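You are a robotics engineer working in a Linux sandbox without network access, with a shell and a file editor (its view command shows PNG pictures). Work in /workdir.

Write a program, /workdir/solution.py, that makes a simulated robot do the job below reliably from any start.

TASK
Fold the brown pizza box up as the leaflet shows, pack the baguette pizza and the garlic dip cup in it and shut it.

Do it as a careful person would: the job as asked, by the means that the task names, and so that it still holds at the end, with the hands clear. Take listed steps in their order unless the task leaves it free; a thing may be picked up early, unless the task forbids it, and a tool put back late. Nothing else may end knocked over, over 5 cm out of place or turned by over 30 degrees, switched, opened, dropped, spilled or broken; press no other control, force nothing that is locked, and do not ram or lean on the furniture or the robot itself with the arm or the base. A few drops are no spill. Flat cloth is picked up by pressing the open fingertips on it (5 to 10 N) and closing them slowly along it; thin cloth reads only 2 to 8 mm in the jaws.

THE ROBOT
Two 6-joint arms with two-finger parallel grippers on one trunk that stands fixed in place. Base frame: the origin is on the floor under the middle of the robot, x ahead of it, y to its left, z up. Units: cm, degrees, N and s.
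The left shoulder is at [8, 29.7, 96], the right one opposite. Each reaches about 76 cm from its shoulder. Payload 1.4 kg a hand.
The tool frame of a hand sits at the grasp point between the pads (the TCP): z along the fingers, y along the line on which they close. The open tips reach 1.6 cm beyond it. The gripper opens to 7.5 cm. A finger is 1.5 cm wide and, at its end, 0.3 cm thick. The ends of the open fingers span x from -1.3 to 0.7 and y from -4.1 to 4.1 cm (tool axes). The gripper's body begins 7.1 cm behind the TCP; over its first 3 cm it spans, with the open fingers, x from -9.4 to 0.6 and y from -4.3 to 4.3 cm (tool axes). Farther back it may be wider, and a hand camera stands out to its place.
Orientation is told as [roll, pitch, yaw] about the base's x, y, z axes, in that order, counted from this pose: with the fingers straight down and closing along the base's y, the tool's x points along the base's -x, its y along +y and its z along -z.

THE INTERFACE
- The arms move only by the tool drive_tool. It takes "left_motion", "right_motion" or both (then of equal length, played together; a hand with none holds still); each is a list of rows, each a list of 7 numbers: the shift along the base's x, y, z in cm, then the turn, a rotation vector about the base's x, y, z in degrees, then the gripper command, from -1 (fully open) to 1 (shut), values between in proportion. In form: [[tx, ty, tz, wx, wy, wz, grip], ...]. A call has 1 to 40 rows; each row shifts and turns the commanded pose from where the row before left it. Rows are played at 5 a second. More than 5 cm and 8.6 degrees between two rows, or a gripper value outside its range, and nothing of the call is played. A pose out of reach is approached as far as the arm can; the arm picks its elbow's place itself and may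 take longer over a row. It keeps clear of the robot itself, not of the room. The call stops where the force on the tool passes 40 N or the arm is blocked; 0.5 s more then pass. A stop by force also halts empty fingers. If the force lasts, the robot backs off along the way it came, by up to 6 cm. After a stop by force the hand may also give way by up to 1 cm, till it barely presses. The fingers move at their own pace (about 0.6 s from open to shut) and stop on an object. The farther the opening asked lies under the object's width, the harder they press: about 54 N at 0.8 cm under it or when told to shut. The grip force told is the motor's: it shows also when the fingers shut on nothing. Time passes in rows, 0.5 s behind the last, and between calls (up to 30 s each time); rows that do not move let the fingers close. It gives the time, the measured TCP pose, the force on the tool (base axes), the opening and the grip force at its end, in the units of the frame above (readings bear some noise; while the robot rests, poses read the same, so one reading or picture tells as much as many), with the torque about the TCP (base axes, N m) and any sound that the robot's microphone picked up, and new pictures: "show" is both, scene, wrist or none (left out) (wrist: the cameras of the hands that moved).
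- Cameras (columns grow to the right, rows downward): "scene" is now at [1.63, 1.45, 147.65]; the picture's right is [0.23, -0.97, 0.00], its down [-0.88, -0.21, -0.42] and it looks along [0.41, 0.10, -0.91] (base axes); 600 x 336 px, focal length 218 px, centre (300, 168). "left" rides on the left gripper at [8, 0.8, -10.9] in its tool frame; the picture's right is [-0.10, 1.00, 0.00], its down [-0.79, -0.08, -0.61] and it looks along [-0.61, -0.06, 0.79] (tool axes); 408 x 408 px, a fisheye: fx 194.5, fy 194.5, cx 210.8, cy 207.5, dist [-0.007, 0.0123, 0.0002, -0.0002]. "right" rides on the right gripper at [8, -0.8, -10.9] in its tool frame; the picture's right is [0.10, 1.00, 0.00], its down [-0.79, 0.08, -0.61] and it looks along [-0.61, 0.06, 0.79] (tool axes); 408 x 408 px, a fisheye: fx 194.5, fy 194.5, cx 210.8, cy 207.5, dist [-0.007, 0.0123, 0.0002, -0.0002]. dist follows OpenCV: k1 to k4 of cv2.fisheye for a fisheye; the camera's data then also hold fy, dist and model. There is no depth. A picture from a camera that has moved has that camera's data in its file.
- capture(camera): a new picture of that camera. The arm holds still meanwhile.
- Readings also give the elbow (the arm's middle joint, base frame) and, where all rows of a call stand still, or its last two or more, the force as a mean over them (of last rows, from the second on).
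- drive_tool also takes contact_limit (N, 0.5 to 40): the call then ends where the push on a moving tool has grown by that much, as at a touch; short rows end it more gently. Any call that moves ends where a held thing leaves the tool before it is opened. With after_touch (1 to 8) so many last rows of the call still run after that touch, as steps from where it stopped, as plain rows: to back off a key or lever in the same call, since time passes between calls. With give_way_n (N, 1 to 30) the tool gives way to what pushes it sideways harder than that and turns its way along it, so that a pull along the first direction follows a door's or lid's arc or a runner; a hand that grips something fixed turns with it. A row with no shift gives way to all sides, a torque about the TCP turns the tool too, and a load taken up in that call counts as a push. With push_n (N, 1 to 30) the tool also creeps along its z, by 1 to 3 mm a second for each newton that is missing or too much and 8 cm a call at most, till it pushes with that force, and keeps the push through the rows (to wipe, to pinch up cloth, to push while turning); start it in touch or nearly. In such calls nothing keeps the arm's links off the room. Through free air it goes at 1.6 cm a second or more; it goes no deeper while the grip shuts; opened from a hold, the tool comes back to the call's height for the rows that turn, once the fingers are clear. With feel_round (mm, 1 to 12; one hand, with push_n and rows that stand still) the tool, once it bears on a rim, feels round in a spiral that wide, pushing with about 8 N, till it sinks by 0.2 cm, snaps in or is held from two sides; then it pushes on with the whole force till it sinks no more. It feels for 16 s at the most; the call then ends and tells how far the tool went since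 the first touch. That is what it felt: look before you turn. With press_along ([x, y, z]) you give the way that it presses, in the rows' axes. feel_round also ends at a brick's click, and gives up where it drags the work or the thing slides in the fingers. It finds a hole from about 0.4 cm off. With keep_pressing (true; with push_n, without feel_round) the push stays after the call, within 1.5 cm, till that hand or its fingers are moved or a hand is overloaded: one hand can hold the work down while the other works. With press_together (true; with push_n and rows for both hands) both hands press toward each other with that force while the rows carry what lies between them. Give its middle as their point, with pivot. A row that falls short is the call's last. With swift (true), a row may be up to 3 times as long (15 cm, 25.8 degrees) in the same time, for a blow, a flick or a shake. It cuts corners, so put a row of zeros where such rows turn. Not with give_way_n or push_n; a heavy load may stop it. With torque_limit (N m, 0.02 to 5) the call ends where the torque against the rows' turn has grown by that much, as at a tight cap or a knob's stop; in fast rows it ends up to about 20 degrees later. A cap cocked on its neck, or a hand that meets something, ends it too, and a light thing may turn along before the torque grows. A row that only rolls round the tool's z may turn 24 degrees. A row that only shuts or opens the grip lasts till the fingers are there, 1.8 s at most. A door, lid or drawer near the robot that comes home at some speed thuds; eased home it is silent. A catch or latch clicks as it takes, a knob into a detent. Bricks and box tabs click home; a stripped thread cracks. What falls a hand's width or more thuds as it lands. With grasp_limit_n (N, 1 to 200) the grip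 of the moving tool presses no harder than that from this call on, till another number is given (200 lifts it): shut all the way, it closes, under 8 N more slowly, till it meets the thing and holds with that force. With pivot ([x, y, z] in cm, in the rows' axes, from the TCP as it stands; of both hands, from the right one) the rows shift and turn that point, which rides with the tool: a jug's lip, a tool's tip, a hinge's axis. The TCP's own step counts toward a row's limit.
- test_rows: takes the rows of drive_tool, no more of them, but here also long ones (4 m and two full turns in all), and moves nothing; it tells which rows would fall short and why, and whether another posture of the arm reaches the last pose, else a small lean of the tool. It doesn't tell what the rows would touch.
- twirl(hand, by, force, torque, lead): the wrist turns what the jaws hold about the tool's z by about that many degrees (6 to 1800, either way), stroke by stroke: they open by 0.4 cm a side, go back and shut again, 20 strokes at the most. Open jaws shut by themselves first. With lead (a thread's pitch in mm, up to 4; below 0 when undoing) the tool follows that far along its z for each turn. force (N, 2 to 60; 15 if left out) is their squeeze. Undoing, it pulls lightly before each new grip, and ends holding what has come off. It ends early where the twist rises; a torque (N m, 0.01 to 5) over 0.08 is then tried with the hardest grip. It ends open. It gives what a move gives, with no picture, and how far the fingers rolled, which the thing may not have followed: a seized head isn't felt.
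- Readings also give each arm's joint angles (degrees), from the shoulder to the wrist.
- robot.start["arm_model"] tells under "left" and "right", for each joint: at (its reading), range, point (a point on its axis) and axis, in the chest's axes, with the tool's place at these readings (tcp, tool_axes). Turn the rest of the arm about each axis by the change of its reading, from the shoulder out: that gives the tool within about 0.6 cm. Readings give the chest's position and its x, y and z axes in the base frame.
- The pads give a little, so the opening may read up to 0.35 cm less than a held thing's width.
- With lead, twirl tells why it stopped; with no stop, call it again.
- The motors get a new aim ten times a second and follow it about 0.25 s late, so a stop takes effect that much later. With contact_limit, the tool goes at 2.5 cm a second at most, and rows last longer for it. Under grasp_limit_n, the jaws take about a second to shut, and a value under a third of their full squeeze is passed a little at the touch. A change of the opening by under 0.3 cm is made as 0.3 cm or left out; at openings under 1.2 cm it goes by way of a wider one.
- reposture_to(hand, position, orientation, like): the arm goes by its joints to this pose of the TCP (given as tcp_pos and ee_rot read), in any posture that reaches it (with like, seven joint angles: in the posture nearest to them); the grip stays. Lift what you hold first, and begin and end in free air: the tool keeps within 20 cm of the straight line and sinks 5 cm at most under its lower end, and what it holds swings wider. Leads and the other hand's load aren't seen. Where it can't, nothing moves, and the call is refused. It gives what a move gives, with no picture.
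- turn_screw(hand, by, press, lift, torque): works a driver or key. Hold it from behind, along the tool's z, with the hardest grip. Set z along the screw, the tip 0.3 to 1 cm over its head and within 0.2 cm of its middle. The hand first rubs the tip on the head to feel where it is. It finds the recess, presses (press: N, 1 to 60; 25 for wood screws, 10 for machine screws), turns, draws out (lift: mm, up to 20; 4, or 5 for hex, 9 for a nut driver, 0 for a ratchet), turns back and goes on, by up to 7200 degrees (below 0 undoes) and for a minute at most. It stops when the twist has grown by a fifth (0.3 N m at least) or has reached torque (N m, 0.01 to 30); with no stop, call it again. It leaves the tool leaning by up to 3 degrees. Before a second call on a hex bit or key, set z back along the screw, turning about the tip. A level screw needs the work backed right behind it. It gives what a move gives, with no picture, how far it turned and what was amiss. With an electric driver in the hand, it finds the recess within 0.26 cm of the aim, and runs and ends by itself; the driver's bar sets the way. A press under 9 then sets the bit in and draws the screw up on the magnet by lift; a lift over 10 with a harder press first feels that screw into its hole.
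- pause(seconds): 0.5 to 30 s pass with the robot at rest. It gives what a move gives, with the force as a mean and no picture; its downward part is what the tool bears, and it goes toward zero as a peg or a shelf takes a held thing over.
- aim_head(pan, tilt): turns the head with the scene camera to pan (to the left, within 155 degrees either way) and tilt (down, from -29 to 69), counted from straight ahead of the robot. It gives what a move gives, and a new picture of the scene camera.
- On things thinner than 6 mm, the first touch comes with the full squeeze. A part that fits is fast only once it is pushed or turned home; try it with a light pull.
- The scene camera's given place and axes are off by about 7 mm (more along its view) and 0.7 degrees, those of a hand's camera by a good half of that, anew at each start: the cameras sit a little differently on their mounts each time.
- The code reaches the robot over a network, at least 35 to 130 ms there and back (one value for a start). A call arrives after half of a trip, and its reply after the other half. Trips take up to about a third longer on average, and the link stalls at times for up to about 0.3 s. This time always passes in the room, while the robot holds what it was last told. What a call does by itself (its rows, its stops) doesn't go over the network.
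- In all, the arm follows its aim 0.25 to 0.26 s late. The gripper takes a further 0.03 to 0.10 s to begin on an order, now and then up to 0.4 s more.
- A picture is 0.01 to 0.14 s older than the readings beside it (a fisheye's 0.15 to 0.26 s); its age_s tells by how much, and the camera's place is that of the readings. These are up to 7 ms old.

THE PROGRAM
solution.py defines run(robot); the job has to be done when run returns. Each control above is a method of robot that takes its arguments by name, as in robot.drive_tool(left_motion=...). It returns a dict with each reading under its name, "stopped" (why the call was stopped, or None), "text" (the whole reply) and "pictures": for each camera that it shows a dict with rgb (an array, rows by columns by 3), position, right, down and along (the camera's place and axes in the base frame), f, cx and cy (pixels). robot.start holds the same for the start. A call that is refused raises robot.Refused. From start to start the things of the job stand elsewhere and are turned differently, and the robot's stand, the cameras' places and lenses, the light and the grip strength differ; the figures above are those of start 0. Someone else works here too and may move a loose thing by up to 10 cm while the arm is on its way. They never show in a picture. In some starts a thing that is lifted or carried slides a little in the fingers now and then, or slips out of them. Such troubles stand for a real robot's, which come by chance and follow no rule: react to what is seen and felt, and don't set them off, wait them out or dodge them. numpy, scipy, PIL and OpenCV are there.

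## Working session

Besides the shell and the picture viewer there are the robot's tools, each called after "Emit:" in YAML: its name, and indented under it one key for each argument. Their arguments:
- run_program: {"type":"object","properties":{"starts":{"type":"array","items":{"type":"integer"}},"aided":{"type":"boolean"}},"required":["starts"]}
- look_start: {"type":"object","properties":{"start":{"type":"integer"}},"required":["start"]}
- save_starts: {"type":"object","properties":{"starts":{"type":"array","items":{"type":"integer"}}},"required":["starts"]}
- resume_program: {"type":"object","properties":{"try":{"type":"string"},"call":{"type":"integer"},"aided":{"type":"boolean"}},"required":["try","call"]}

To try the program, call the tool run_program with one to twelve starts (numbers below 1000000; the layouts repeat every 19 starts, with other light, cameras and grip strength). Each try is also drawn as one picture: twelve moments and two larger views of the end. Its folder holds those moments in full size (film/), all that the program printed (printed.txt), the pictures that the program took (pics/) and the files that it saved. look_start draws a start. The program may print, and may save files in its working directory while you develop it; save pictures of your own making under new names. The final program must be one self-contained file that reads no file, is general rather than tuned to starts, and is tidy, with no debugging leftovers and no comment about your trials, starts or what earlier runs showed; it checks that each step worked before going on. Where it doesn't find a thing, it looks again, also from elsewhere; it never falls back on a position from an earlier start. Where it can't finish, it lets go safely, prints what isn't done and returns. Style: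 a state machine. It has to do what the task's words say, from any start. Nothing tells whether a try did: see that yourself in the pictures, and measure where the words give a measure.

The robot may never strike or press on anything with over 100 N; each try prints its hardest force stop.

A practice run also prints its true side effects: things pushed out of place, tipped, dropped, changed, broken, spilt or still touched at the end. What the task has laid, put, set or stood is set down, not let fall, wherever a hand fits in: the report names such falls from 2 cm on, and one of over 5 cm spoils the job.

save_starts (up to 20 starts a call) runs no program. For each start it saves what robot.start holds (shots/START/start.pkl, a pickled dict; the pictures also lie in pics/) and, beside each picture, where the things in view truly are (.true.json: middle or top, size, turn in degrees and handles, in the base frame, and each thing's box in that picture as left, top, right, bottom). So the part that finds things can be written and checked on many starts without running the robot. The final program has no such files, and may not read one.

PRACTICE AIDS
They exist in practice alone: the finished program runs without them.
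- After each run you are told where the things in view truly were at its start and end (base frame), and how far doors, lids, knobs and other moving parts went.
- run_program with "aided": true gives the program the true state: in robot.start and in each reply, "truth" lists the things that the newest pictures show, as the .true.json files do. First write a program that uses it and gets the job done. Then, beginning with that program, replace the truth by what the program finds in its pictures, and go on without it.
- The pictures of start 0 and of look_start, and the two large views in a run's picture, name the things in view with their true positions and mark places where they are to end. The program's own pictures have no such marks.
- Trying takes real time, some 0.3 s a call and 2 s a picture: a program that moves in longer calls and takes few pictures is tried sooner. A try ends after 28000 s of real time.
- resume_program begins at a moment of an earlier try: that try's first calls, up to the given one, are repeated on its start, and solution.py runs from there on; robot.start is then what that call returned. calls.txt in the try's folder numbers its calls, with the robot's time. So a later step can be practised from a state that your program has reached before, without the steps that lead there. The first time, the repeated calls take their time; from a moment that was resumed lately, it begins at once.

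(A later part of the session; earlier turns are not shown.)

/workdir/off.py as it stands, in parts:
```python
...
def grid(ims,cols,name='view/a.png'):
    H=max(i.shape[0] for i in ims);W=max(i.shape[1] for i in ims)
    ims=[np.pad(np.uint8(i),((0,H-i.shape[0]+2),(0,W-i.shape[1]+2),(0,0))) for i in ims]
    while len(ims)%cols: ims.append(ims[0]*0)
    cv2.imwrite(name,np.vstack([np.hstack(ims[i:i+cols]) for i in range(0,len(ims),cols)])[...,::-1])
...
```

Emit:
run_program:
  starts: [149,150,151,152,153,154,155,156,157,158,159,160]

```text
start 149: the program ran to its end; ended at 1445 s after 558 calls; force stops 0; side effects: none; picture: runs/114_start149/film.png
truly, at the start (base frame, cm): brown pizza box middle [45.1, 22.0, 74.1], turned 18.0 degrees; baguette pizza middle [49.3, -10.5, 75.3], turned 20.0 degrees; brown pizza box inside top [45.1, 22.2, 74.3], turned 18.0 degrees; garlic dip cup middle [52.3, -1.1, 75.4], turned 179.0 degrees; brown pizza box left side middle [34.5, 18.6, 74.1], turned to 0.0 degrees (shut 90.0, open 0.0); brown pizza box left back ear middle [30.9, 29.7, 74.1], turned to 0.0 degrees (shut 90.0, open 0.0); brown pizza box back wall middle [41.5, 33.2, 74.1], turned to -0.0 degrees (shut 90.0, open 0.0); brown pizza box left front ear middle [38.2, 7.2, 74.1], turned to -0.0 degrees (shut 90.0, open 0.0); brown pizza box front wall middle [48.8, 10.9, 74.1], turned to -0.0 degrees (shut 90.0, open 0.0); brown pizza box left lid wing middle [28.2, 40.9, 74.1], turned to 0.0 degrees (shut 90.0, open 0.0); brown pizza box wall top middle [49.6, 8.5, 74.1], turned to 0.0 degrees (shut 90.0, open 0.0); brown pizza box inner wall middle [50.3, 6.2, 74.1], turned to 0.0 degrees (shut 90.0, open 0.0); brown pizza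 box lid middle [38.0, 43.8, 74.1], turned to 0.0 degrees (shut 90.0, open 0.0); brown pizza box right side middle [55.8, 25.5, 74.1], turned to 0.0 degrees (shut 90.0, open 0.0); brown pizza box right back ear middle [52.2, 36.6, 74.1], turned to 0.0 degrees (shut 90.0, open 0.0); brown pizza box right front ear middle [59.5, 14.2, 74.1], turned to -0.0 degrees (shut 90.0, open 0.0)
truly, at the end (base frame, cm): brown pizza box inside top [41.2, 11.9, 74.3], turned 6.0 degrees; brown pizza box left back ear middle [33.7, 20.2, 76.3], turned to 90.9 degrees (shut 90.0, open 0.0); brown pizza box back wall middle [40.3, 21.3, 76.3], turned to 88.0 degrees (shut 90.0, open 0.0)
truly, parts that move: brown pizza box left side turns from 90 (shut) to 0 (open) degrees: 0 at the start, 0 to 146.6 on the way, 89.4 at the end; brown pizza box left back ear turns from 90 (shut) to 0 (open) degrees: 0 at the start, -27.9 to 169.5 on the way, 90.9 at the end; brown pizza box back wall turns from 90 (shut) to 0 (open) degrees: -0 at the start, -0 to 90.6 on the way, 88 at the end; brown pizza box left front ear turns from 90 (shut) to 0 (open) degrees: -0 at the start, -27.9 to 153.3 on the way, 89.5 at the end; brown pizza box front wall turns from 90 (shut) to 0 (open) degrees: -0 at the start, -0.1 to 90.7 on the way, 89.4 at the end; brown pizza box left lid wing turns from 90 (shut) to 0 (open) degrees: 0 at the start, 0 to 150.1 on the way, 88.5 at the end; brown pizza box wall top turns from 90 (shut) to 0 (open) degrees: 0 at the start, 0 to 97.7 on the way, 80.6 at the end; brown pizza box inner wall turns from 90 (shut) to 0 (open) degrees: 0 at the start, 0 to 109.3 on the way, 98.3 at the end
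The box is folded, packed and shut.

start 150: the program ran to its end; ended at 1488 s after 576 calls; force stops 0; side effects: none; picture: runs/114_start150/film.png
truly, at the start (base frame, cm): brown pizza box middle [42.3, 20.7, 74.1], turned 12.0 degrees; baguette pizza middle [34.1, -9.8, 75.3], turned 177.0 degrees; brown pizza box inside top [42.3, 20.9, 74.3], turned 12.0 degrees; garlic dip cup middle [59.6, -11.3, 75.4], turned -24.0 degrees; brown pizza box left side middle [31.3, 18.5, 74.1], turned to 0.0 degrees (shut 90.0, open 0.0); brown pizza box left back ear middle [29.0, 29.9, 74.1], turned to 0.0 degrees (shut 90.0, open 0.0); brown pizza box left front ear middle [33.7, 6.8, 74.1], turned to -0.0 degrees (shut 90.0, open 0.0); brown pizza box back wall middle [40.0, 32.2, 74.1], turned to -0.0 degrees (shut 90.0, open 0.0); brown pizza box front wall middle [44.6, 9.2, 74.1], turned to -0.0 degrees (shut 90.0, open 0.0); brown pizza box wall top middle [45.1, 6.8, 74.1], turned to 0.0 degrees (shut 90.0, open 0.0); brown pizza box inner wall middle [45.6, 4.4, 74.1], turned to 0.0 degrees (shut 90.0, open 0.0); brown pizza box right side middle [53.3, 22.9, 74.1], turned to 0.0 degrees (shut 90.0, open 0.0); brown pizza box right back ear middle [50.9, 34.4, 74.1], turned to 0.0 degrees (shut 90.0, open 0.0); brown pizza box right front ear middle [55.7, 11.2, 74.1], turned to -0.0 degrees (shut 90.0, open 0.0); brown pizza box left lid wing middle [27.6, 41.4, 74.1], turned to 0.0 degrees (shut 90.0, open 0.0); brown pizza box lid middle [37.7, 43.2, 74.1], turned to 0.0 degrees (shut 90.0, open 0.0)
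truly, at the end (base frame, cm): brown pizza box inside top [41.9, 9.1, 74.3], turned 2.0 degrees
truly, parts that move: brown pizza box left side turns from 90 (shut) to 0 (open) degrees: 0 at the start, 0 to 147.2 on the way, 89.5 at the end; brown pizza box left back ear turns from 90 (shut) to 0 (open) degrees: 0 at the start, -30 to 170.3 on the way, 90.2 at the end; brown pizza box left front ear turns from 90 (shut) to 0 (open) degrees: -0 at the start, -30 to 148.9 on the way, 89.5 at the end; brown pizza box back wall turns from 90 (shut) to 0 (open) degrees: -0 at the start, -0 to 90.7 on the way, 87.5 at the end; brown pizza box front wall turns from 90 (shut) to 0 (open) degrees: -0 at the start, -0.1 to 90.7 on the way, 89.4 at the end; brown pizza box wall top turns from 90 (shut) to 0 (open) degrees: 0 at the start, 0 to 98.2 on the way, 81 at the end; brown pizza box inner wall turns from 90 (shut) to 0 (open) degrees: 0 at the start, -1.2 to 109.3 on the way, 97.9 at the end; brown pizza box right side turns from 90 (shut) to 0 (open) degrees: 0 at the start, 0 to 152.2 on the way, 89.8 at the end
The box is folded, packed and shut.

start 151: the program ran to its end; ended at 1611 s after 599 calls; force stops 0; side effects: none; picture: runs/114_start151/film.png
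truly, at the start (base frame, cm): brown pizza box middle [51.8, 13.3, 74.1], turned 23.0 degrees; baguette pizza middle [61.2, -16.1, 75.3], turned -153.0 degrees; brown pizza box inside top [51.7, 13.4, 74.3], turned 23.0 degrees; garlic dip cup middle [42.5, -14.6, 75.4], turned -89.0 degrees; brown pizza box lid flap middle [38.5, 44.2, 74.1], turned to 0.0 degrees (shut 90.0, open 0.0); brown pizza box lid middle [42.7, 34.4, 74.1], turned to 0.0 degrees (shut 90.0, open 0.0); brown pizza box left lid wing middle [33.2, 30.6, 74.1], turned to 0.0 degrees (shut 90.0, open 0.0); brown pizza box right lid wing middle [52.0, 38.7, 74.1], turned to 0.0 degrees (shut 90.0, open 0.0); brown pizza box back wall middle [47.1, 24.1, 74.1], turned to -0.0 degrees (shut 90.0, open 0.0); brown pizza box left back ear middle [36.9, 19.6, 74.1], turned to 0.0 degrees (shut 90.0, open 0.0); brown pizza box right back ear middle [57.5, 28.4, 74.1], turned to 0.0 degrees (shut 90.0, open 0.0)
truly, at the end (base frame, cm): brown pizza box middle [44.0, 9.4, 74.1], turned -2.0 degrees; brown pizza box inside top [44.0, 9.5, 74.3], turned -2.0 degrees; brown pizza box left back ear middle [37.6, 18.7, 76.3], turned to 92.2 degrees (shut 90.0, open 0.0)
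truly, parts that move: brown pizza box lid flap turns from 90 (shut) to 0 (open) degrees: 0 at the start, -10 to 124.6 on the way, 87 at the end; brown pizza box lid turns from 90 (shut) to 0 (open) degrees: 0 at the start, -0.7 to 93.1 on the way, 93.1 at the end; brown pizza box left lid wing turns from 90 (shut) to 0 (open) degrees: 0 at the start, -0.1 to 150.1 on the way, 88.3 at the end; brown pizza box right lid wing turns from 90 (shut) to 0 (open) degrees: 0 at the start, 0 to 148.9 on the way, 87.8 at the end; brown pizza box back wall turns from 90 (shut) to 0 (open) degrees: -0 at the start, -0 to 90.6 on the way, 89 at the end; brown pizza box left back ear turns from 90 (shut) to 0 (open) degrees: 0 at the start, -42.5 to 167.5 on the way, 92.2 at the end; brown pizza box right back ear turns from 90 (shut) to 0 (open) degrees: 0 at the start, -43.6 to 164.1 on the way, 90.4 at the end; brown pizza box right side turns from 90 (shut) to 0 (open) degrees: 0 at the start, 0 to 150.4 on the way, 89.4 at the end
The box is folded, packed and shut.

start 152: the program ran to its end; ended at 1705 s after 632 calls; force stops 0; side effects: none; picture: runs/114_start152/film.png
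truly, at the start (base frame, cm): brown pizza box middle [40.0, 25.4, 74.1], turned -15.0 degrees; baguette pizza middle [43.1, -3.2, 75.3], turned -5.0 degrees; brown pizza box inside top [40.0, 25.6, 74.3], turned -15.0 degrees; garlic dip cup middle [61.0, 14.1, 75.4], turned 53.0 degrees; brown pizza box left side middle [29.2, 28.3, 74.1], turned to 0.0 degrees (shut 90.0, open 0.0); brown pizza box left back ear middle [32.2, 39.6, 74.1], turned to 0.0 degrees (shut 90.0, open 0.0); brown pizza box back wall middle [43.0, 36.7, 74.1], turned to -0.0 degrees (shut 90.0, open 0.0); brown pizza box left front ear middle [26.1, 16.8, 74.1], turned to -0.0 degrees (shut 90.0, open 0.0); brown pizza box front wall middle [37.0, 14.1, 74.1], turned to -0.0 degrees (shut 90.0, open 0.0); brown pizza box wall top middle [36.3, 11.7, 74.1], turned to 0.0 degrees (shut 90.0, open 0.0); brown pizza box right side middle [50.8, 22.5, 74.1], turned to 0.0 degrees (shut 90.0, open 0.0); brown pizza box inner wall middle [35.7, 9.3, 74.1], turned to 0.0 degrees (shut 90.0, open 0.0); brown pizza box left lid wing middle [36.1, 50.5, 74.1], turned to 0.0 degrees (shut 90.0, open 0.0); brown pizza box right back ear middle [53.8, 33.8, 74.1], turned to 0.0 degrees (shut 90.0, open 0.0); brown pizza box lid middle [45.9, 47.6, 74.1], turned to 0.0 degrees (shut 90.0, open 0.0); brown pizza box right front ear middle [47.7, 11.0, 74.1], turned to -0.0 degrees (shut 90.0, open 0.0)
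truly, at the end (base frame, cm): brown pizza box middle [40.7, 15.0, 74.1], turned 4.0 degrees; brown pizza box inside top [40.7, 15.2, 74.3], turned 4.0 degrees; brown pizza box left back ear middle [33.5, 23.8, 76.3], turned to 89.4 degrees (shut 90.0, open 0.0); brown pizza box back wall middle [40.1, 24.7, 76.3], turned to 87.3 degrees (shut 90.0, open 0.0)
truly, parts that move: brown pizza box left side turns from 90 (shut) to 0 (open) degrees: 0 at the start, 0 to 150.9 on the way, 89.7 at the end; brown pizza box left back ear turns from 90 (shut) to 0 (open) degrees: 0 at the start, -45.7 to 168.5 on the way, 89.4 at the end; brown pizza box back wall turns from 90 (shut) to 0 (open) degrees: -0 at the start, -0 to 90.6 on the way, 87.3 at the end; brown pizza box left front ear turns from 90 (shut) to 0 (open) degrees: -0 at the start, -45.7 to 152.3 on the way, 89.5 at the end; brown pizza box front wall turns from 90 (shut) to 0 (open) degrees: -0 at the start, -0.1 to 90.6 on the way, 89.4 at the end; brown pizza box wall top turns from 90 (shut) to 0 (open) degrees: 0 at the start, 0 to 98.2 on the way, 82.9 at the end; brown pizza box right side turns from 90 (shut) to 0 (open) degrees: 0 at the start, 0 to 148.6 on the way, 89.5 at the end; brown pizza box inner wall turns from 90 (shut) to 0 (open) degrees: 0 at the start, 0 to 109.7 on the way, 96.1 at the end
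The box is folded, packed and shut.

start 153: the program ran to its end; ended at 2196 s after 812 calls; force stops 1, the hardest at 40 N; side effects: none; picture: runs/114_start153/film.png
truly, at the start (base frame, cm): brown pizza box middle [48.4, 15.7, 74.1], turned -8.0 degrees; baguette pizza middle [40.6, -15.4, 75.3], turned 47.0 degrees; brown pizza box inside top [48.5, 15.9, 74.3], turned -8.0 degrees; garlic dip cup middle [66.9, -14.8, 75.4], turned 3.0 degrees; brown pizza box left lid wing middle [41.6, 40.2, 74.1], turned to 0.0 degrees (shut 90.0, open 0.0); brown pizza box lid flap middle [53.2, 49.1, 74.1], turned to 0.0 degrees (shut 90.0, open 0.0); brown pizza box lid middle [51.7, 38.4, 74.1], turned to 0.0 degrees (shut 90.0, open 0.0); brown pizza box left back ear middle [39.0, 28.8, 74.1], turned to 0.0 degrees (shut 90.0, open 0.0); brown pizza box back wall middle [50.1, 27.3, 74.1], turned to -0.0 degrees (shut 90.0, open 0.0); brown pizza box right lid wing middle [61.9, 37.2, 74.1], turned to 0.0 degrees (shut 90.0, open 0.0); folded green t-shirt middle [54.1, 85.8, 76.9], turned -89.0 degrees; folded green t-shirt middle [54.8, 86.1, 74.9], turned -91.0 degrees; brown pizza box left side middle [37.3, 17.3, 74.1], turned to 0.0 degrees (shut 90.0, open 0.0)
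truly, at the end (base frame, cm): brown pizza box middle [45.8, -18.4, 74.1], turned -61.0 degrees; baguette pizza middle [43.0, -18.0, 75.6], turned -39.0 degrees; brown pizza box inside top [45.9, -18.3, 74.3], turned -61.0 degrees; garlic dip cup middle [48.1, -10.9, 75.7], turned -43.0 degrees; brown pizza box wall top middle [37.7, -22.9, 78.5], turned to 86.5 degrees (shut 90.0, open 0.0); brown pizza box front wall middle [37.4, -23.0, 76.3], turned to 89.3 degrees (shut 90.0, open 0.0); brown pizza box inner wall middle [38.0, -22.7, 76.4], turned to 92.6 degrees (shut 90.0, open 0.0)
truly, parts that move: brown pizza box left lid wing turns from 90 (shut) to 0 (open) degrees: 0 at the start, 0 to 149.1 on the way, 79.1 at the end; brown pizza box lid flap turns from 90 (shut) to 0 (open) degrees: 0 at the start, -45.8 to 121 on the way, 7.1 at the end; brown pizza box lid turns from 90 (shut) to 0 (open) degrees: 0 at the start, -0.2 to 90.6 on the way, 61.3 at the end; brown pizza box left back ear turns from 90 (shut) to 0 (open) degrees: 0 at the start, -28 to 172 on the way, 92.1 at the end; brown pizza box back wall turns from 90 (shut) to 0 (open) degrees: -0 at the start, -0 to 90.6 on the way, 60.9 at the end; brown pizza box right lid wing turns from 90 (shut) to 0 (open) degrees: 0 at the start, 0 to 148.3 on the way, 75.5 at the end; brown pizza box left side turns from 90 (shut) to 0 (open) degrees: 0 at the start, 0 to 146.8 on the way, 88.8 at the end; brown pizza box right back ear turns from 90 (shut) to 0 (open) degrees: 0 at the start, -27.9 to 158.3 on the way, 87.2 at the end
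shut: the lid does not stay shut
The box is folded, packed and shut.

start 154: the program ran to its end; ended at 1646 s after 621 calls; force stops 0; side effects: none; picture: runs/114_start154/film.png
truly, at the start (base frame, cm): brown pizza box middle [39.1, 21.7, 74.1], turned 15.0 degrees; baguette pizza middle [30.0, -1.8, 75.3], turned -38.0 degrees; brown pizza box inside top [39.1, 21.8, 74.3], turned 15.0 degrees; garlic dip cup middle [57.3, -10.7, 75.4], turned -122.0 degrees; brown pizza box left side middle [28.3, 18.8, 74.1], turned to 0.0 degrees (shut 90.0, open 0.0); brown pizza box left back ear middle [25.4, 30.1, 74.1], turned to 0.0 degrees (shut 90.0, open 0.0); brown pizza box back wall middle [36.2, 33.0, 74.1], turned to -0.0 degrees (shut 90.0, open 0.0); brown pizza box front wall middle [42.1, 10.3, 74.1], turned to -0.0 degrees (shut 90.0, open 0.0); brown pizza box left front ear middle [31.3, 7.3, 74.1], turned to -0.0 degrees (shut 90.0, open 0.0); brown pizza box wall top middle [42.8, 7.9, 74.1], turned to 0.0 degrees (shut 90.0, open 0.0); brown pizza box right side middle [50.0, 24.5, 74.1], turned to 0.0 degrees (shut 90.0, open 0.0); brown pizza box inner wall middle [43.4, 5.6, 74.1], turned to 0.0 degrees (shut 90.0, open 0.0); brown pizza box right back ear middle [47.0, 35.8, 74.1], turned to 0.0 degrees (shut 90.0, open 0.0); brown pizza box right front ear middle [53.0, 13.0, 74.1], turned to -0.0 degrees (shut 90.0, open 0.0); brown pizza box left lid wing middle [23.3, 41.5, 74.1], turned to 0.0 degrees (shut 90.0, open 0.0); brown pizza box lid middle [33.3, 43.8, 74.1], turned to 0.0 degrees (shut 90.0, open 0.0)
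truly, at the end (base frame, cm): brown pizza box inside top [41.4, 13.3, 74.3], turned 5.0 degrees; brown pizza box left back ear middle [34.0, 21.8, 76.3], turned to 91.5 degrees (shut 90.0, open 0.0); brown pizza box back wall middle [40.6, 22.8, 76.3], turned to 88.4 degrees (shut 90.0, open 0.0)
truly, parts that move: brown pizza box left side turns from 90 (shut) to 0 (open) degrees: 0 at the start, 0 to 145.6 on the way, 89.5 at the end; brown pizza box left back ear turns from 90 (shut) to 0 (open) degrees: 0 at the start, -26.5 to 172 on the way, 91.5 at the end; brown pizza box back wall turns from 90 (shut) to 0 (open) degrees: -0 at the start, -0 to 90.6 on the way, 88.4 at the end; brown pizza box front wall turns from 90 (shut) to 0 (open) degrees: -0 at the start, -0.1 to 90.9 on the way, 89.4 at the end; brown pizza box left front ear turns from 90 (shut) to 0 (open) degrees: -0 at the start, -26.5 to 151.2 on the way, 89.5 at the end; brown pizza box wall top turns from 90 (shut) to 0 (open) degrees: 0 at the start, 0 to 97.9 on the way, 81.6 at the end; brown pizza box right side turns from 90 (shut) to 0 (open) degrees: 0 at the start, 0 to 147.3 on the way, 89.5 at the end; brown pizza box inner wall turns from 90 (shut) to 0 (open) degrees: 0 at the start, 0 to 109 on the way, 97.4 at the end
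The box is folded, packed and shut.

start 155: the program ran to its end; ended at 1739 s after 631 calls; force stops 0; side effects: none; picture: runs/114_start155/film.png
truly, at the start (base frame, cm): brown pizza box middle [36.3, 5.9, 74.1], turned -15.0 degrees; baguette pizza middle [29.3, -15.7, 75.3], turned -175.0 degrees; brown pizza box inside top [36.3, 6.0, 74.3], turned -15.0 degrees; garlic dip cup middle [60.7, -15.1, 75.4], turned -156.0 degrees; brown pizza box left lid wing middle [32.2, 30.9, 74.1], turned to 0.0 degrees (shut 90.0, open 0.0); brown pizza box inner wall middle [32.1, -10.3, 74.1], turned to 0.0 degrees (shut 90.0, open 0.0); brown pizza box wall top middle [32.7, -7.9, 74.1], turned to 0.0 degrees (shut 90.0, open 0.0); brown pizza box lid flap middle [44.8, 38.4, 74.1], turned to 0.0 degrees (shut 90.0, open 0.0); brown pizza box front wall middle [33.3, -5.5, 74.1], turned to -0.0 degrees (shut 90.0, open 0.0); brown pizza box left front ear middle [22.4, -2.9, 74.1], turned to -0.0 degrees (shut 90.0, open 0.0); brown pizza box lid middle [42.1, 28.0, 74.1], turned to 0.0 degrees (shut 90.0, open 0.0); brown pizza box right front ear middle [44.1, -8.5, 74.1], turned to -0.0 degrees (shut 90.0, open 0.0); brown pizza box left back ear middle [28.4, 20.0, 74.1], turned to 0.0 degrees (shut 90.0, open 0.0); brown pizza box back wall middle [39.2, 17.2, 74.1], turned to -0.0 degrees (shut 90.0, open 0.0); brown pizza box left side middle [25.4, 8.7, 74.1], turned to 0.0 degrees (shut 90.0, open 0.0); brown pizza box right side middle [47.1, 3.0, 74.1], turned to 0.0 degrees (shut 90.0, open 0.0)
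truly, at the end (base frame, cm): brown pizza box middle [38.8, 11.1, 74.1], turned 1.0 degrees; brown pizza box inside top [38.8, 11.3, 74.3], turned 1.0 degrees; brown pizza box left back ear middle [31.9, 20.1, 76.3], turned to 91.0 degrees (shut 90.0, open 0.0); brown pizza box back wall middle [38.6, 20.7, 76.3], turned to 88.0 degrees (shut 90.0, open 0.0)
truly, parts that move: brown pizza box left lid wing turns from 90 (shut) to 0 (open) degrees: 0 at the start, 0 to 150.7 on the way, 88.7 at the end; brown pizza box inner wall turns from 90 (shut) to 0 (open) degrees: 0 at the start, 0 to 109.5 on the way, 98 at the end; brown pizza box wall top turns from 90 (shut) to 0 (open) degrees: 0 at the start, 0 to 96.4 on the way, 80.9 at the end; brown pizza box lid flap turns from 90 (shut) to 0 (open) degrees: 0 at the start, -7.1 to 121.9 on the way, 85.8 at the end; brown pizza box front wall turns from 90 (shut) to 0 (open) degrees: -0 at the start, -0.1 to 90.7 on the way, 89.4 at the end; brown pizza box left front ear turns from 90 (shut) to 0 (open) degrees: -0 at the start, -35.6 to 155.8 on the way, 89.5 at the end; brown pizza box lid turns from 90 (shut) to 0 (open) degrees: 0 at the start, -0.1 to 94 on the way, 94 at the end; brown pizza box right front ear turns from 90 (shut) to 0 (open) degrees: -0 at the start, -43.5 to 157.2 on the way, 89.5 at the end
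The box is folded, packed and shut.

start 156: the program ran to its end; ended at 1506 s after 584 calls; force stops 1, the hardest at 40 N; side effects: none; picture: runs/114_start156/film.png
truly, at the start (base frame, cm): brown pizza box middle [43.1, 31.6, 74.1], turned 9.0 degrees; baguette pizza middle [40.6, -1.4, 75.3], turned 18.0 degrees; brown pizza box inside top [43.1, 31.7, 74.3], turned 9.0 degrees; garlic dip cup middle [59.2, -0.3, 75.4], turned -167.0 degrees; brown pizza box left side middle [32.1, 29.7, 74.1], turned to 0.0 degrees (shut 90.0, open 0.0); brown pizza box left back ear middle [30.2, 41.2, 74.1], turned to 0.0 degrees (shut 90.0, open 0.0); brown pizza box back wall middle [41.2, 43.1, 74.1], turned to -0.0 degrees (shut 90.0, open 0.0); brown pizza box left front ear middle [34.1, 17.9, 74.1], turned to -0.0 degrees (shut 90.0, open 0.0); brown pizza box left lid wing middle [29.2, 52.8, 74.1], turned to 0.0 degrees (shut 90.0, open 0.0); brown pizza box front wall middle [45.1, 20.0, 74.1], turned to -0.0 degrees (shut 90.0, open 0.0); brown pizza box lid middle [39.4, 54.2, 74.1], turned to 0.0 degrees (shut 90.0, open 0.0); brown pizza box wall top middle [45.5, 17.5, 74.1], turned to 0.0 degrees (shut 90.0, open 0.0); brown pizza box inner wall middle [45.9, 15.1, 74.1], turned to 0.0 degrees (shut 90.0, open 0.0); brown pizza box right side middle [54.2, 33.4, 74.1], turned to 0.0 degrees (shut 90.0, open 0.0); brown pizza box right back ear middle [52.3, 44.9, 74.1], turned to 0.0 degrees (shut 90.0, open 0.0); brown pizza box right front ear middle [56.2, 21.6, 74.1], turned to -0.0 degrees (shut 90.0, open 0.0)
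truly, at the end (base frame, cm): brown pizza box middle [41.9, 11.9, 74.1], turned 3.0 degrees; brown pizza box inside top [41.8, 12.1, 74.3], turned 3.0 degrees; brown pizza box left back ear middle [34.8, 20.7, 76.3], turned to 91.9 degrees (shut 90.0, open 0.0); brown pizza box back wall middle [41.4, 21.5, 76.3], turned to 88.7 degrees (shut 90.0, open 0.0)
truly, parts that move: brown pizza box left side turns from 90 (shut) to 0 (open) degrees: 0 at the start, 0 to 145.4 on the way, 89.4 at the end; brown pizza box left back ear turns from 90 (shut) to 0 (open) degrees: 0 at the start, -25.9 to 171 on the way, 91.9 at the end; brown pizza box back wall turns from 90 (shut) to 0 (open) degrees: -0 at the start, -0 to 90.7 on the way, 88.7 at the end; brown pizza box left front ear turns from 90 (shut) to 0 (open) degrees: -0 at the start, -25.9 to 150.8 on the way, 89.5 at the end; brown pizza box left lid wing turns from 90 (shut) to 0 (open) degrees: 0 at the start, 0 to 149.7 on the way, 88.2 at the end; brown pizza box front wall turns from 90 (shut) to 0 (open) degrees: -0 at the start, -0.1 to 91 on the way, 89.4 at the end; brown pizza box lid turns from 90 (shut) to 0 (open) degrees: 0 at the start, -0.1 to 93.4 on the way, 93.4 at the end; brown pizza box wall top turns from 90 (shut) to 0 (open) degrees: 0 at the start, 0 to 98 on the way, 80.1 at the end
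The box is folded, packed and shut.

start 157: the program ran to its end; ended at 1612 s after 592 calls; force stops 0; side effects: none; picture: runs/114_start157/film.png
truly, at the start (base frame, cm): brown pizza box middle [47.3, 13.4, 74.1], turned -17.0 degrees; baguette pizza middle [43.9, -8.3, 75.3], turned 144.0 degrees; brown pizza box inside top [47.4, 13.5, 74.3], turned -17.0 degrees; garlic dip cup middle [64.3, -4.7, 75.4], turned 177.0 degrees; brown pizza box inner wall middle [42.5, -2.6, 74.1], turned to -0.0 degrees (shut 90.0, open 0.0); brown pizza box left side middle [36.6, 16.6, 74.1], turned to 0.0 degrees (shut 90.0, open 0.0); brown pizza box wall top middle [43.2, -0.2, 74.1], turned to -0.0 degrees (shut 90.0, open 0.0); brown pizza box left front ear middle [33.1, 5.2, 74.1], turned to 0.0 degrees (shut 90.0, open 0.0); brown pizza box front wall middle [43.9, 2.1, 74.1], turned to -0.0 degrees (shut 90.0, open 0.0); brown pizza box left back ear middle [40.0, 27.8, 74.1], turned to 0.0 degrees (shut 90.0, open 0.0); brown pizza box right front ear middle [54.6, -1.3, 74.1], turned to -0.0 degrees (shut 90.0, open 0.0); brown pizza box back wall middle [50.7, 24.6, 74.1], turned to -0.0 degrees (shut 90.0, open 0.0); brown pizza box left lid wing middle [44.2, 38.6, 74.1], turned to 0.0 degrees (shut 90.0, open 0.0); brown pizza box right side middle [58.1, 10.1, 74.1], turned to 0.0 degrees (shut 90.0, open 0.0); brown pizza box lid middle [54.0, 35.3, 74.1], turned to 0.0 degrees (shut 90.0, open 0.0); brown pizza box right back ear middle [61.4, 21.3, 74.1], turned to 0.0 degrees (shut 90.0, open 0.0)
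truly, at the end (base frame, cm): brown pizza box inside top [42.6, 12.3, 74.3], turned 0.0 degrees; brown pizza box left back ear middle [36.0, 21.3, 76.3], turned to 90.4 degrees (shut 90.0, open 0.0); brown pizza box back wall middle [42.6, 21.7, 76.3], turned to 88.4 degrees (shut 90.0, open 0.0)
truly, parts that move: brown pizza box inner wall turns from 90 (shut) to 0 (open) degrees: -0 at the start, -0.1 to 109.8 on the way, 97.1 at the end; brown pizza box left side turns from 90 (shut) to 0 (open) degrees: 0 at the start, 0 to 150.7 on the way, 89.4 at the end; brown pizza box wall top turns from 90 (shut) to 0 (open) degrees: -0 at the start, -0 to 97.8 on the way, 81.9 at the end; brown pizza box left front ear turns from 90 (shut) to 0 (open) degrees: 0 at the start, -44.7 to 157.3 on the way, 89.5 at the end; brown pizza box front wall turns from 90 (shut) to 0 (open) degrees: -0 at the start, -0.1 to 90.6 on the way, 89.4 at the end; brown pizza box left back ear turns from 90 (shut) to 0 (open) degrees: 0 at the start, -44.6 to 167.4 on the way, 90.4 at the end; brown pizza box right front ear turns from 90 (shut) to 0 (open) degrees: -0 at the start, -31.6 to 155.9 on the way, 89.5 at the end; brown pizza box back wall turns from 90 (shut) to 0 (open) degrees: -0 at the start, -0 to 90.7 on the way, 88.4 at the end
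The box is folded, packed and shut.

start 158: the program ran to its end; ended at 1629 s after 586 calls; force stops 1, the hardest at 40 N; side effects: none; picture: runs/114_start158/film.png
truly, at the start (base frame, cm): brown pizza box middle [42.2, 22.4, 74.1], turned 25.0 degrees; baguette pizza middle [37.0, -10.4, 75.3], turned 50.0 degrees; brown pizza box inside top [42.1, 22.6, 74.3], turned 25.0 degrees; garlic dip cup middle [60.4, -10.5, 75.4], turned -176.0 degrees; brown pizza box left side middle [32.0, 17.7, 74.1], turned to 0.0 degrees (shut 90.0, open 0.0); brown pizza box left back ear middle [27.1, 28.3, 74.1], turned to 0.0 degrees (shut 90.0, open 0.0); brown pizza box back wall middle [37.2, 33.0, 74.1], turned to -0.0 degrees (shut 90.0, open 0.0); brown pizza box left front ear middle [37.0, 6.9, 74.1], turned to 0.0 degrees (shut 90.0, open 0.0); brown pizza box front wall middle [47.1, 11.7, 74.1], turned to -0.0 degrees (shut 90.0, open 0.0); brown pizza box left lid wing middle [23.1, 39.2, 74.1], turned to 0.0 degrees (shut 90.0, open 0.0); brown pizza box right side middle [52.3, 27.1, 74.1], turned to 0.0 degrees (shut 90.0, open 0.0); brown pizza box wall top middle [48.1, 9.5, 74.1], turned to 0.0 degrees (shut 90.0, open 0.0); brown pizza box lid middle [32.6, 43.2, 74.1], turned to 0.0 degrees (shut 90.0, open 0.0); brown pizza box right back ear middle [47.4, 37.7, 74.1], turned to 0.0 degrees (shut 90.0, open 0.0); brown pizza box inner wall middle [49.1, 7.3, 74.1], turned to 0.0 degrees (shut 90.0, open 0.0); brown pizza box right front ear middle [57.3, 16.3, 74.1], turned to -0.0 degrees (shut 90.0, open 0.0)
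truly, at the end (base frame, cm): brown pizza box inside top [41.6, 12.7, 74.3], turned 5.0 degrees; brown pizza box back wall middle [40.8, 22.1, 76.3], turned to 88.0 degrees (shut 90.0, open 0.0)
truly, parts that move: brown pizza box left side turns from 90 (shut) to 0 (open) degrees: 0 at the start, 0 to 147.7 on the way, 89.5 at the end; brown pizza box left back ear turns from 90 (shut) to 0 (open) degrees: 0 at the start, -32.3 to 169 on the way, 90.7 at the end; brown pizza box back wall turns from 90 (shut) to 0 (open) degrees: -0 at the start, -0 to 90.6 on the way, 88 at the end; brown pizza box left front ear turns from 90 (shut) to 0 (open) degrees: 0 at the start, -32.4 to 153 on the way, 89.5 at the end; brown pizza box front wall turns from 90 (shut) to 0 (open) degrees: -0 at the start, -0.1 to 90.8 on the way, 89.3 at the end; brown pizza box left lid wing turns from 90 (shut) to 0 (open) degrees: 0 at the start, -0.1 to 150.5 on the way, 88.3 at the end; brown pizza box right side turns from 90 (shut) to 0 (open) degrees: 0 at the start, 0 to 151.1 on the way, 89.7 at the end; brown pizza box wall top turns from 90 (shut) to 0 (open) degrees: 0 at the start, 0 to 98 on the way, 86 at the end
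make_room: the cup has been moved
The box is folded, packed and shut.

start 159: the program ran to its end; ended at 1541 s after 571 calls; force stops 0; side effects: none; picture: runs/114_start159/film.png
truly, at the start (base frame, cm): brown pizza box middle [40.7, 20.2, 74.1], turned 25.0 degrees; baguette pizza middle [38.6, -3.0, 75.3], turned 4.0 degrees; brown pizza box inside top [40.6, 20.4, 74.3], turned 25.0 degrees; garlic dip cup middle [39.2, -15.0, 75.4], turned -1.0 degrees; brown pizza box left side middle [30.5, 15.5, 74.1], turned to 0.0 degrees (shut 90.0, open 0.0); brown pizza box left back ear middle [25.6, 26.1, 74.1], turned to 0.0 degrees (shut 90.0, open 0.0); brown pizza box back wall middle [35.8, 30.9, 74.1], turned to -0.0 degrees (shut 90.0, open 0.0); brown pizza box left front ear middle [35.5, 4.7, 74.1], turned to -0.0 degrees (shut 90.0, open 0.0); brown pizza box front wall middle [45.6, 9.6, 74.1], turned to -0.0 degrees (shut 90.0, open 0.0); brown pizza box right side middle [50.8, 24.9, 74.1], turned to 0.0 degrees (shut 90.0, open 0.0); brown pizza box wall top middle [46.6, 7.3, 74.1], turned to 0.0 degrees (shut 90.0, open 0.0); brown pizza box right back ear middle [45.9, 35.5, 74.1], turned to 0.0 degrees (shut 90.0, open 0.0); brown pizza box left lid wing middle [21.6, 37.0, 74.1], turned to 0.0 degrees (shut 90.0, open 0.0); brown pizza box inner wall middle [47.6, 5.1, 74.1], turned to 0.0 degrees (shut 90.0, open 0.0); brown pizza box lid middle [31.1, 41.1, 74.1], turned to 0.0 degrees (shut 90.0, open 0.0); brown pizza box right front ear middle [55.8, 14.1, 74.1], turned to -0.0 degrees (shut 90.0, open 0.0)
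truly, at the end (base frame, cm): brown pizza box inside top [40.8, 12.9, 74.3], turned 5.0 degrees; brown pizza box back wall middle [40.0, 22.3, 76.3], turned to 87.2 degrees (shut 90.0, open 0.0)
truly, parts that move: brown pizza box left side turns from 90 (shut) to 0 (open) degrees: 0 at the start, 0 to 150.2 on the way, 89.5 at the end; brown pizza box left back ear turns from 90 (shut) to 0 (open) degrees: 0 at the start, -43.2 to 171.9 on the way, 89.3 at the end; brown pizza box back wall turns from 90 (shut) to 0 (open) degrees: -0 at the start, -0 to 90.6 on the way, 87.2 at the end; brown pizza box left front ear turns from 90 (shut) to 0 (open) degrees: -0 at the start, -43.3 to 154.2 on the way, 89.5 at the end; brown pizza box front wall turns from 90 (shut) to 0 (open) degrees: -0 at the start, -0.1 to 90.6 on the way, 89.3 at the end; brown pizza box right side turns from 90 (shut) to 0 (open) degrees: 0 at the start, 0 to 150.8 on the way, 89.5 at the end; brown pizza box wall top turns from 90 (shut) to 0 (open) degrees: 0 at the start, 0 to 98.2 on the way, 85.1 at the end; brown pizza box right back ear turns from 90 (shut) to 0 (open) degrees: 0 at the start, -45.3 to 161.4 on the way, 89.3 at the end
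The box is folded, packed and shut.

start 160: the program ran to its end; ended at 1672 s after 654 calls; force stops 1, the hardest at 40 N; side effects: none; picture: runs/114_start160/film.png
truly, at the start (base frame, cm): brown pizza box middle [39.1, -6.2, 74.1], turned 11.0 degrees; baguette pizza middle [56.2, -26.1, 75.3], turned 13.0 degrees; brown pizza box inside top [39.1, -6.0, 74.3], turned 11.0 degrees; garlic dip cup middle [60.8, -9.1, 75.4], turned 71.0 degrees; brown pizza box left back ear middle [25.9, 3.2, 74.1], turned to 0.0 degrees (shut 90.0, open 0.0); brown pizza box back wall middle [36.9, 5.3, 74.1], turned to -0.0 degrees (shut 90.0, open 0.0); brown pizza box left side middle [28.1, -8.3, 74.1], turned to 0.0 degrees (shut 90.0, open 0.0); brown pizza box left lid wing middle [24.7, 14.7, 74.1], turned to 0.0 degrees (shut 90.0, open 0.0); brown pizza box left front ear middle [30.3, -20.0, 74.1], turned to -0.0 degrees (shut 90.0, open 0.0); brown pizza box lid middle [34.8, 16.3, 74.1], turned to 0.0 degrees (shut 90.0, open 0.0); brown pizza box inner wall middle [42.2, -22.6, 74.1], turned to 0.0 degrees (shut 90.0, open 0.0); brown pizza box wall top middle [41.7, -20.2, 74.1], turned to 0.0 degrees (shut 90.0, open 0.0); brown pizza box front wall middle [41.3, -17.7, 74.1], turned to -0.0 degrees (shut 90.0, open 0.0); brown pizza box right back ear middle [47.9, 7.3, 74.1], turned to 0.0 degrees (shut 90.0, open 0.0); brown pizza box right lid wing middle [44.9, 18.5, 74.1], turned to 0.0 degrees (shut 90.0, open 0.0); brown pizza box right side middle [50.1, -4.1, 74.1], turned to 0.0 degrees (shut 90.0, open 0.0)
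truly, at the end (base frame, cm): brown pizza box inside top [42.4, 11.3, 74.3], turned 18.0 degrees; brown pizza box back wall middle [39.4, 20.4, 76.3], turned to 87.2 degrees (shut 90.0, open 0.0)
truly, parts that move: brown pizza box left back ear turns from 90 (shut) to 0 (open) degrees: 0 at the start, -47.2 to 171.9 on the way, 89.4 at the end; brown pizza box back wall turns from 90 (shut) to 0 (open) degrees: -0 at the start, -0 to 90.6 on the way, 87.2 at the end; brown pizza box left side turns from 90 (shut) to 0 (open) degrees: 0 at the start, 0 to 151.3 on the way, 90 at the end; brown pizza box left lid wing turns from 90 (shut) to 0 (open) degrees: 0 at the start, 0 to 150.4 on the way, 88 at the end; brown pizza box left front ear turns from 90 (shut) to 0 (open) degrees: -0 at the start, -47.2 to 151.2 on the way, 89.5 at the end; brown pizza box lid turns from 90 (shut) to 0 (open) degrees: 0 at the start, -0.5 to 94.9 on the way, 94.9 at the end; brown pizza box inner wall turns from 90 (shut) to 0 (open) degrees: 0 at the start, 0 to 109.9 on the way, 95.4 at the end; brown pizza box wall top turns from 90 (shut) to 0 (open) degrees: 0 at the start, 0 to 98.1 on the way, 83.6 at the end
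The box is folded, packed and shut.
```

View /workdir/runs/114_start153/film.png

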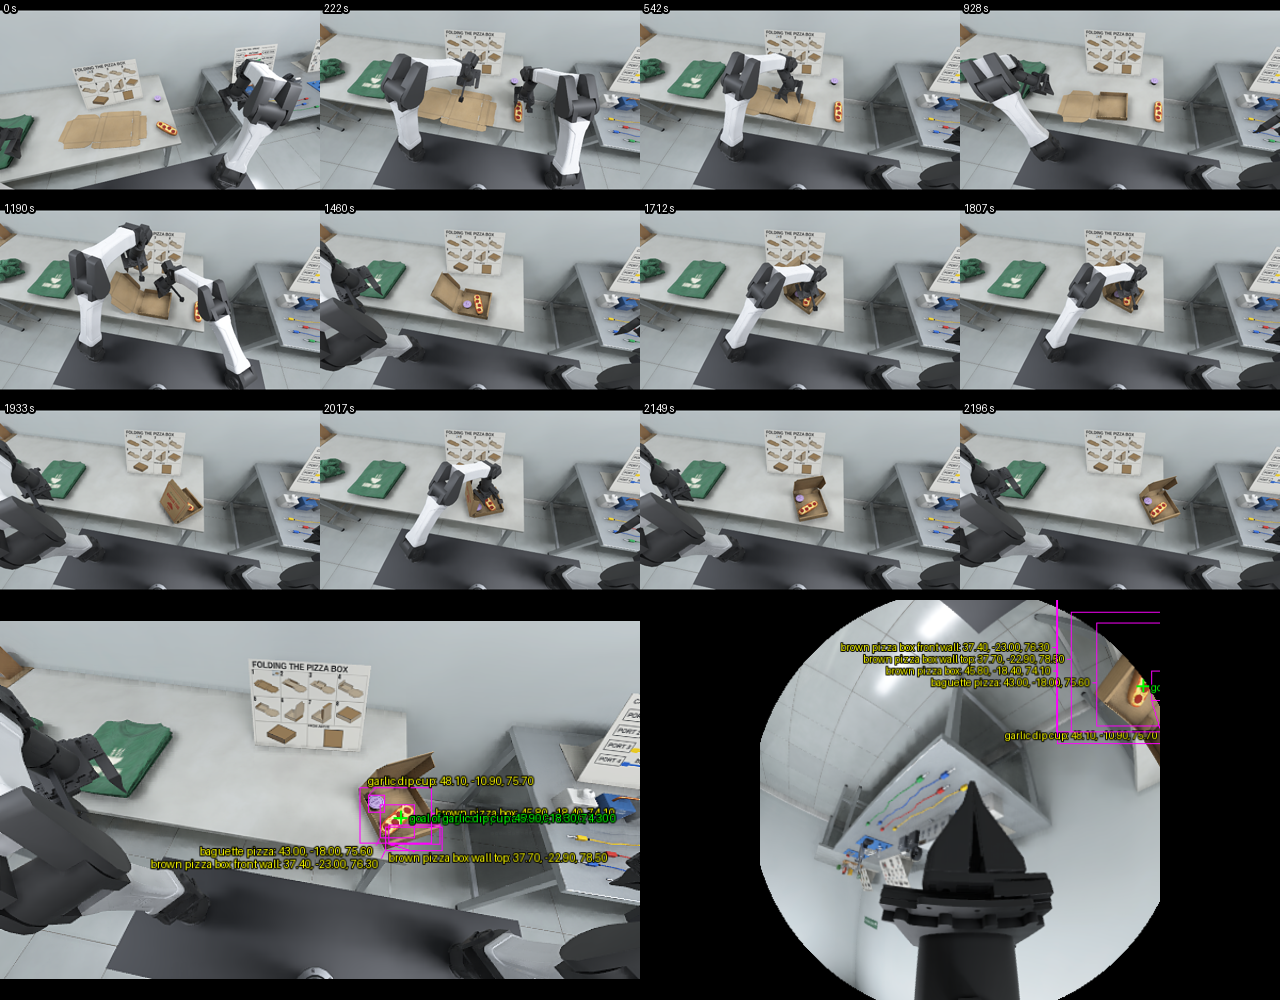

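```bash
cd /workdir; ls runs/114_start153; ls runs/114_start153/pics | grep png | tail -90 | tr '\n' ' '; grep -n aim_head runs/114_start153/calls.txt | tr '\n' ';'
```

```text
calls.txt
film
film.png
pics
printed.txt
solution.py
571_left.png 581_left.png 583_left.png 584_scene.png 588_scene.png 589_scene.png 591_right.png 593_right.png 598_right.png 599_right.png 602_right.png 605_scene.png 606_scene.png 608_left.png 610_right.png 613_right.png 619_right.png 620_right.png 623_right.png 626_scene.png 627_scene.png 629_left.png 631_left.png 633_left.png 634_scene.png 636_right.png 640_left.png 655_scene.png 656_scene.png 658_left.png 659_scene.png 661_left.png 669_scene.png 670_left.png 672_left.png 679_scene.png 680_left.png 682_left.png 689_scene.png 690_left.png 692_left.png 699_scene.png 700_left.png 702_left.png 709_scene.png 710_left.png 712_left.png 718_scene.png 719_left.png 721_left.png 727_scene.png 728_left.png 730_left.png 736_scene.png 737_left.png 739_right.png 743_left.png 755_scene.png 756_scene.png 758_left.png 759_scene.png 761_right.png 765_left.png 773_scene.png 774_scene.png 776_right.png 777_scene.png 779_right.png 784_scene.png 785_right.png 789_left.png 795_scene.png 796_left.png 798_left.png 804_scene.png 805_left.png 807_left.png 812_scene.png 813_left.png 815_left.png 820_scene.png 821_left.png 825_right.png 829_left.png 843_scene.png 844_scene.png 845_scene.png 846_scene.png 848_left.png 850_left.png 3:3 8.1 s aim_head;549:549 1354.9 s aim_head;566:566 1396.6 s aim_head;587:587 1460.5 s aim_head;616:616 1553.3 s aim_head;716:716 1873.6 s aim_head;734:734 1932.5 s aim_head;804:804 2149.0 s aim_head;806:806 2167.8 s aim_head;
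```

```bash
cd /workdir; cat > t.py <<'E'
exec(open('off.py').read())
ims=[]
for n in (627,634,656,659,669,679,699,718,736,756,774,784,795,804,820,844):
    im=cv2.imread(f'runs/114_start153/pics/{n}_scene.png')[40:200,210:450,::-1]; im=cv2.resize(im,None,fx=1.3,fy=1.3,interpolation=cv2.INTER_CUBIC)
    cv2.putText(im,str(n),(3,14),0,.5,(255,0,0),2); ims.append(im)
grid(ims,4)
E
python3 t.py; sed -n '595,622p;700,812p' runs/114_start153/calls.txt | awk '{printf "%s:%s%s ",$1,$2,substr($4,1,1)}'
```

```text
595:1481.4c 596:1487.6d 597:1487.7c 598:1489.2d 599:1492.3d 600:1498.8d 601:1498.8c 602:1500.5d 603:1503.8d 604:1509.8d 605:1514.0d 606:1516.1d 607:1517.9d 608:1520.0d 609:1528.6d 610:1533.6d 611:1537.7d 612:1541.5d 613:1545.1d 614:1551.1d 615:1552.2d 616:1553.3a 617:1553.3c 618:1578.1d 619:1578.2c 620:1578.7c 621:1586.9d 622:1587.0c 700:1812.0c 701:1813.3d 702:1816.8d 703:1825.1d 704:1825.2c 705:1830.5d 706:1834.7d 707:1837.0d 708:1838.8d 709:1840.9d 710:1849.5d 711:1854.5d 712:1858.8d 713:1862.6d 714:1867.4d 715:1872.6d 716:1873.6a 717:1873.7c 718:1887.0d 719:1887.1c 720:1887.6c 721:1893.8d 722:1893.8c 723:1895.2d 724:1898.8d 725:1902.7d 726:1902.8c 727:1907.6d 728:1911.7d 729:1915.8d 730:1919.2d 731:1921.3d 732:1925.5d 733:1931.5d 734:1932.5a 735:1932.6c 736:1955.6d 737:1955.7c 738:1956.2c 739:1963.9d 740:1964.0c 741:1965.4d 742:1968.3d 743:1973.3d 744:1975.6d 745:1975.7c 746:1975.9c 747:1984.1d 748:1993.0d 749:1997.9d 750:1998.0c 751:1999.4d 752:2002.7d 753:2011.3d 754:2014.0d 755:2016.8d 756:2016.8c 757:2017.1c 758:2019.6d 759:2019.7c 760:2021.0d 761:2024.4d 762:2033.0d 763:2035.1d 764:2037.9d 765:2037.9c 766:2038.2c 767:2045.0d 768:2045.1c 769:2046.5d 770:2049.8d 771:2053.4d 772:2055.9d 773:2056.0c 774:2056.2c 775:2058.5d 776:2058.6c 777:2060.0d 778:2062.9d 779:2066.3d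 780:2068.8d 781:2068.9c 782:2069.1c 783:2078.2d 784:2082.7d 785:2088.5d 786:2088.6c 787:2090.0d 788:2093.3d 789:2096.6d 790:2096.7c 791:2098.4d 792:2102.0d 793:2106.9d 794:2111.1d 795:2113.8d 796:2115.6d 797:2117.5d 798:2126.1d 799:2131.0d 800:2135.2d 801:2139.3d 802:2142.1d 803:2147.9d 804:2149.0a 805:2149.0c 806:2167.8a 807:2167.8c 808:2183.2d 809:2183.3c 810:2187.5d 811:2187.6c 812:2196.1d 
```

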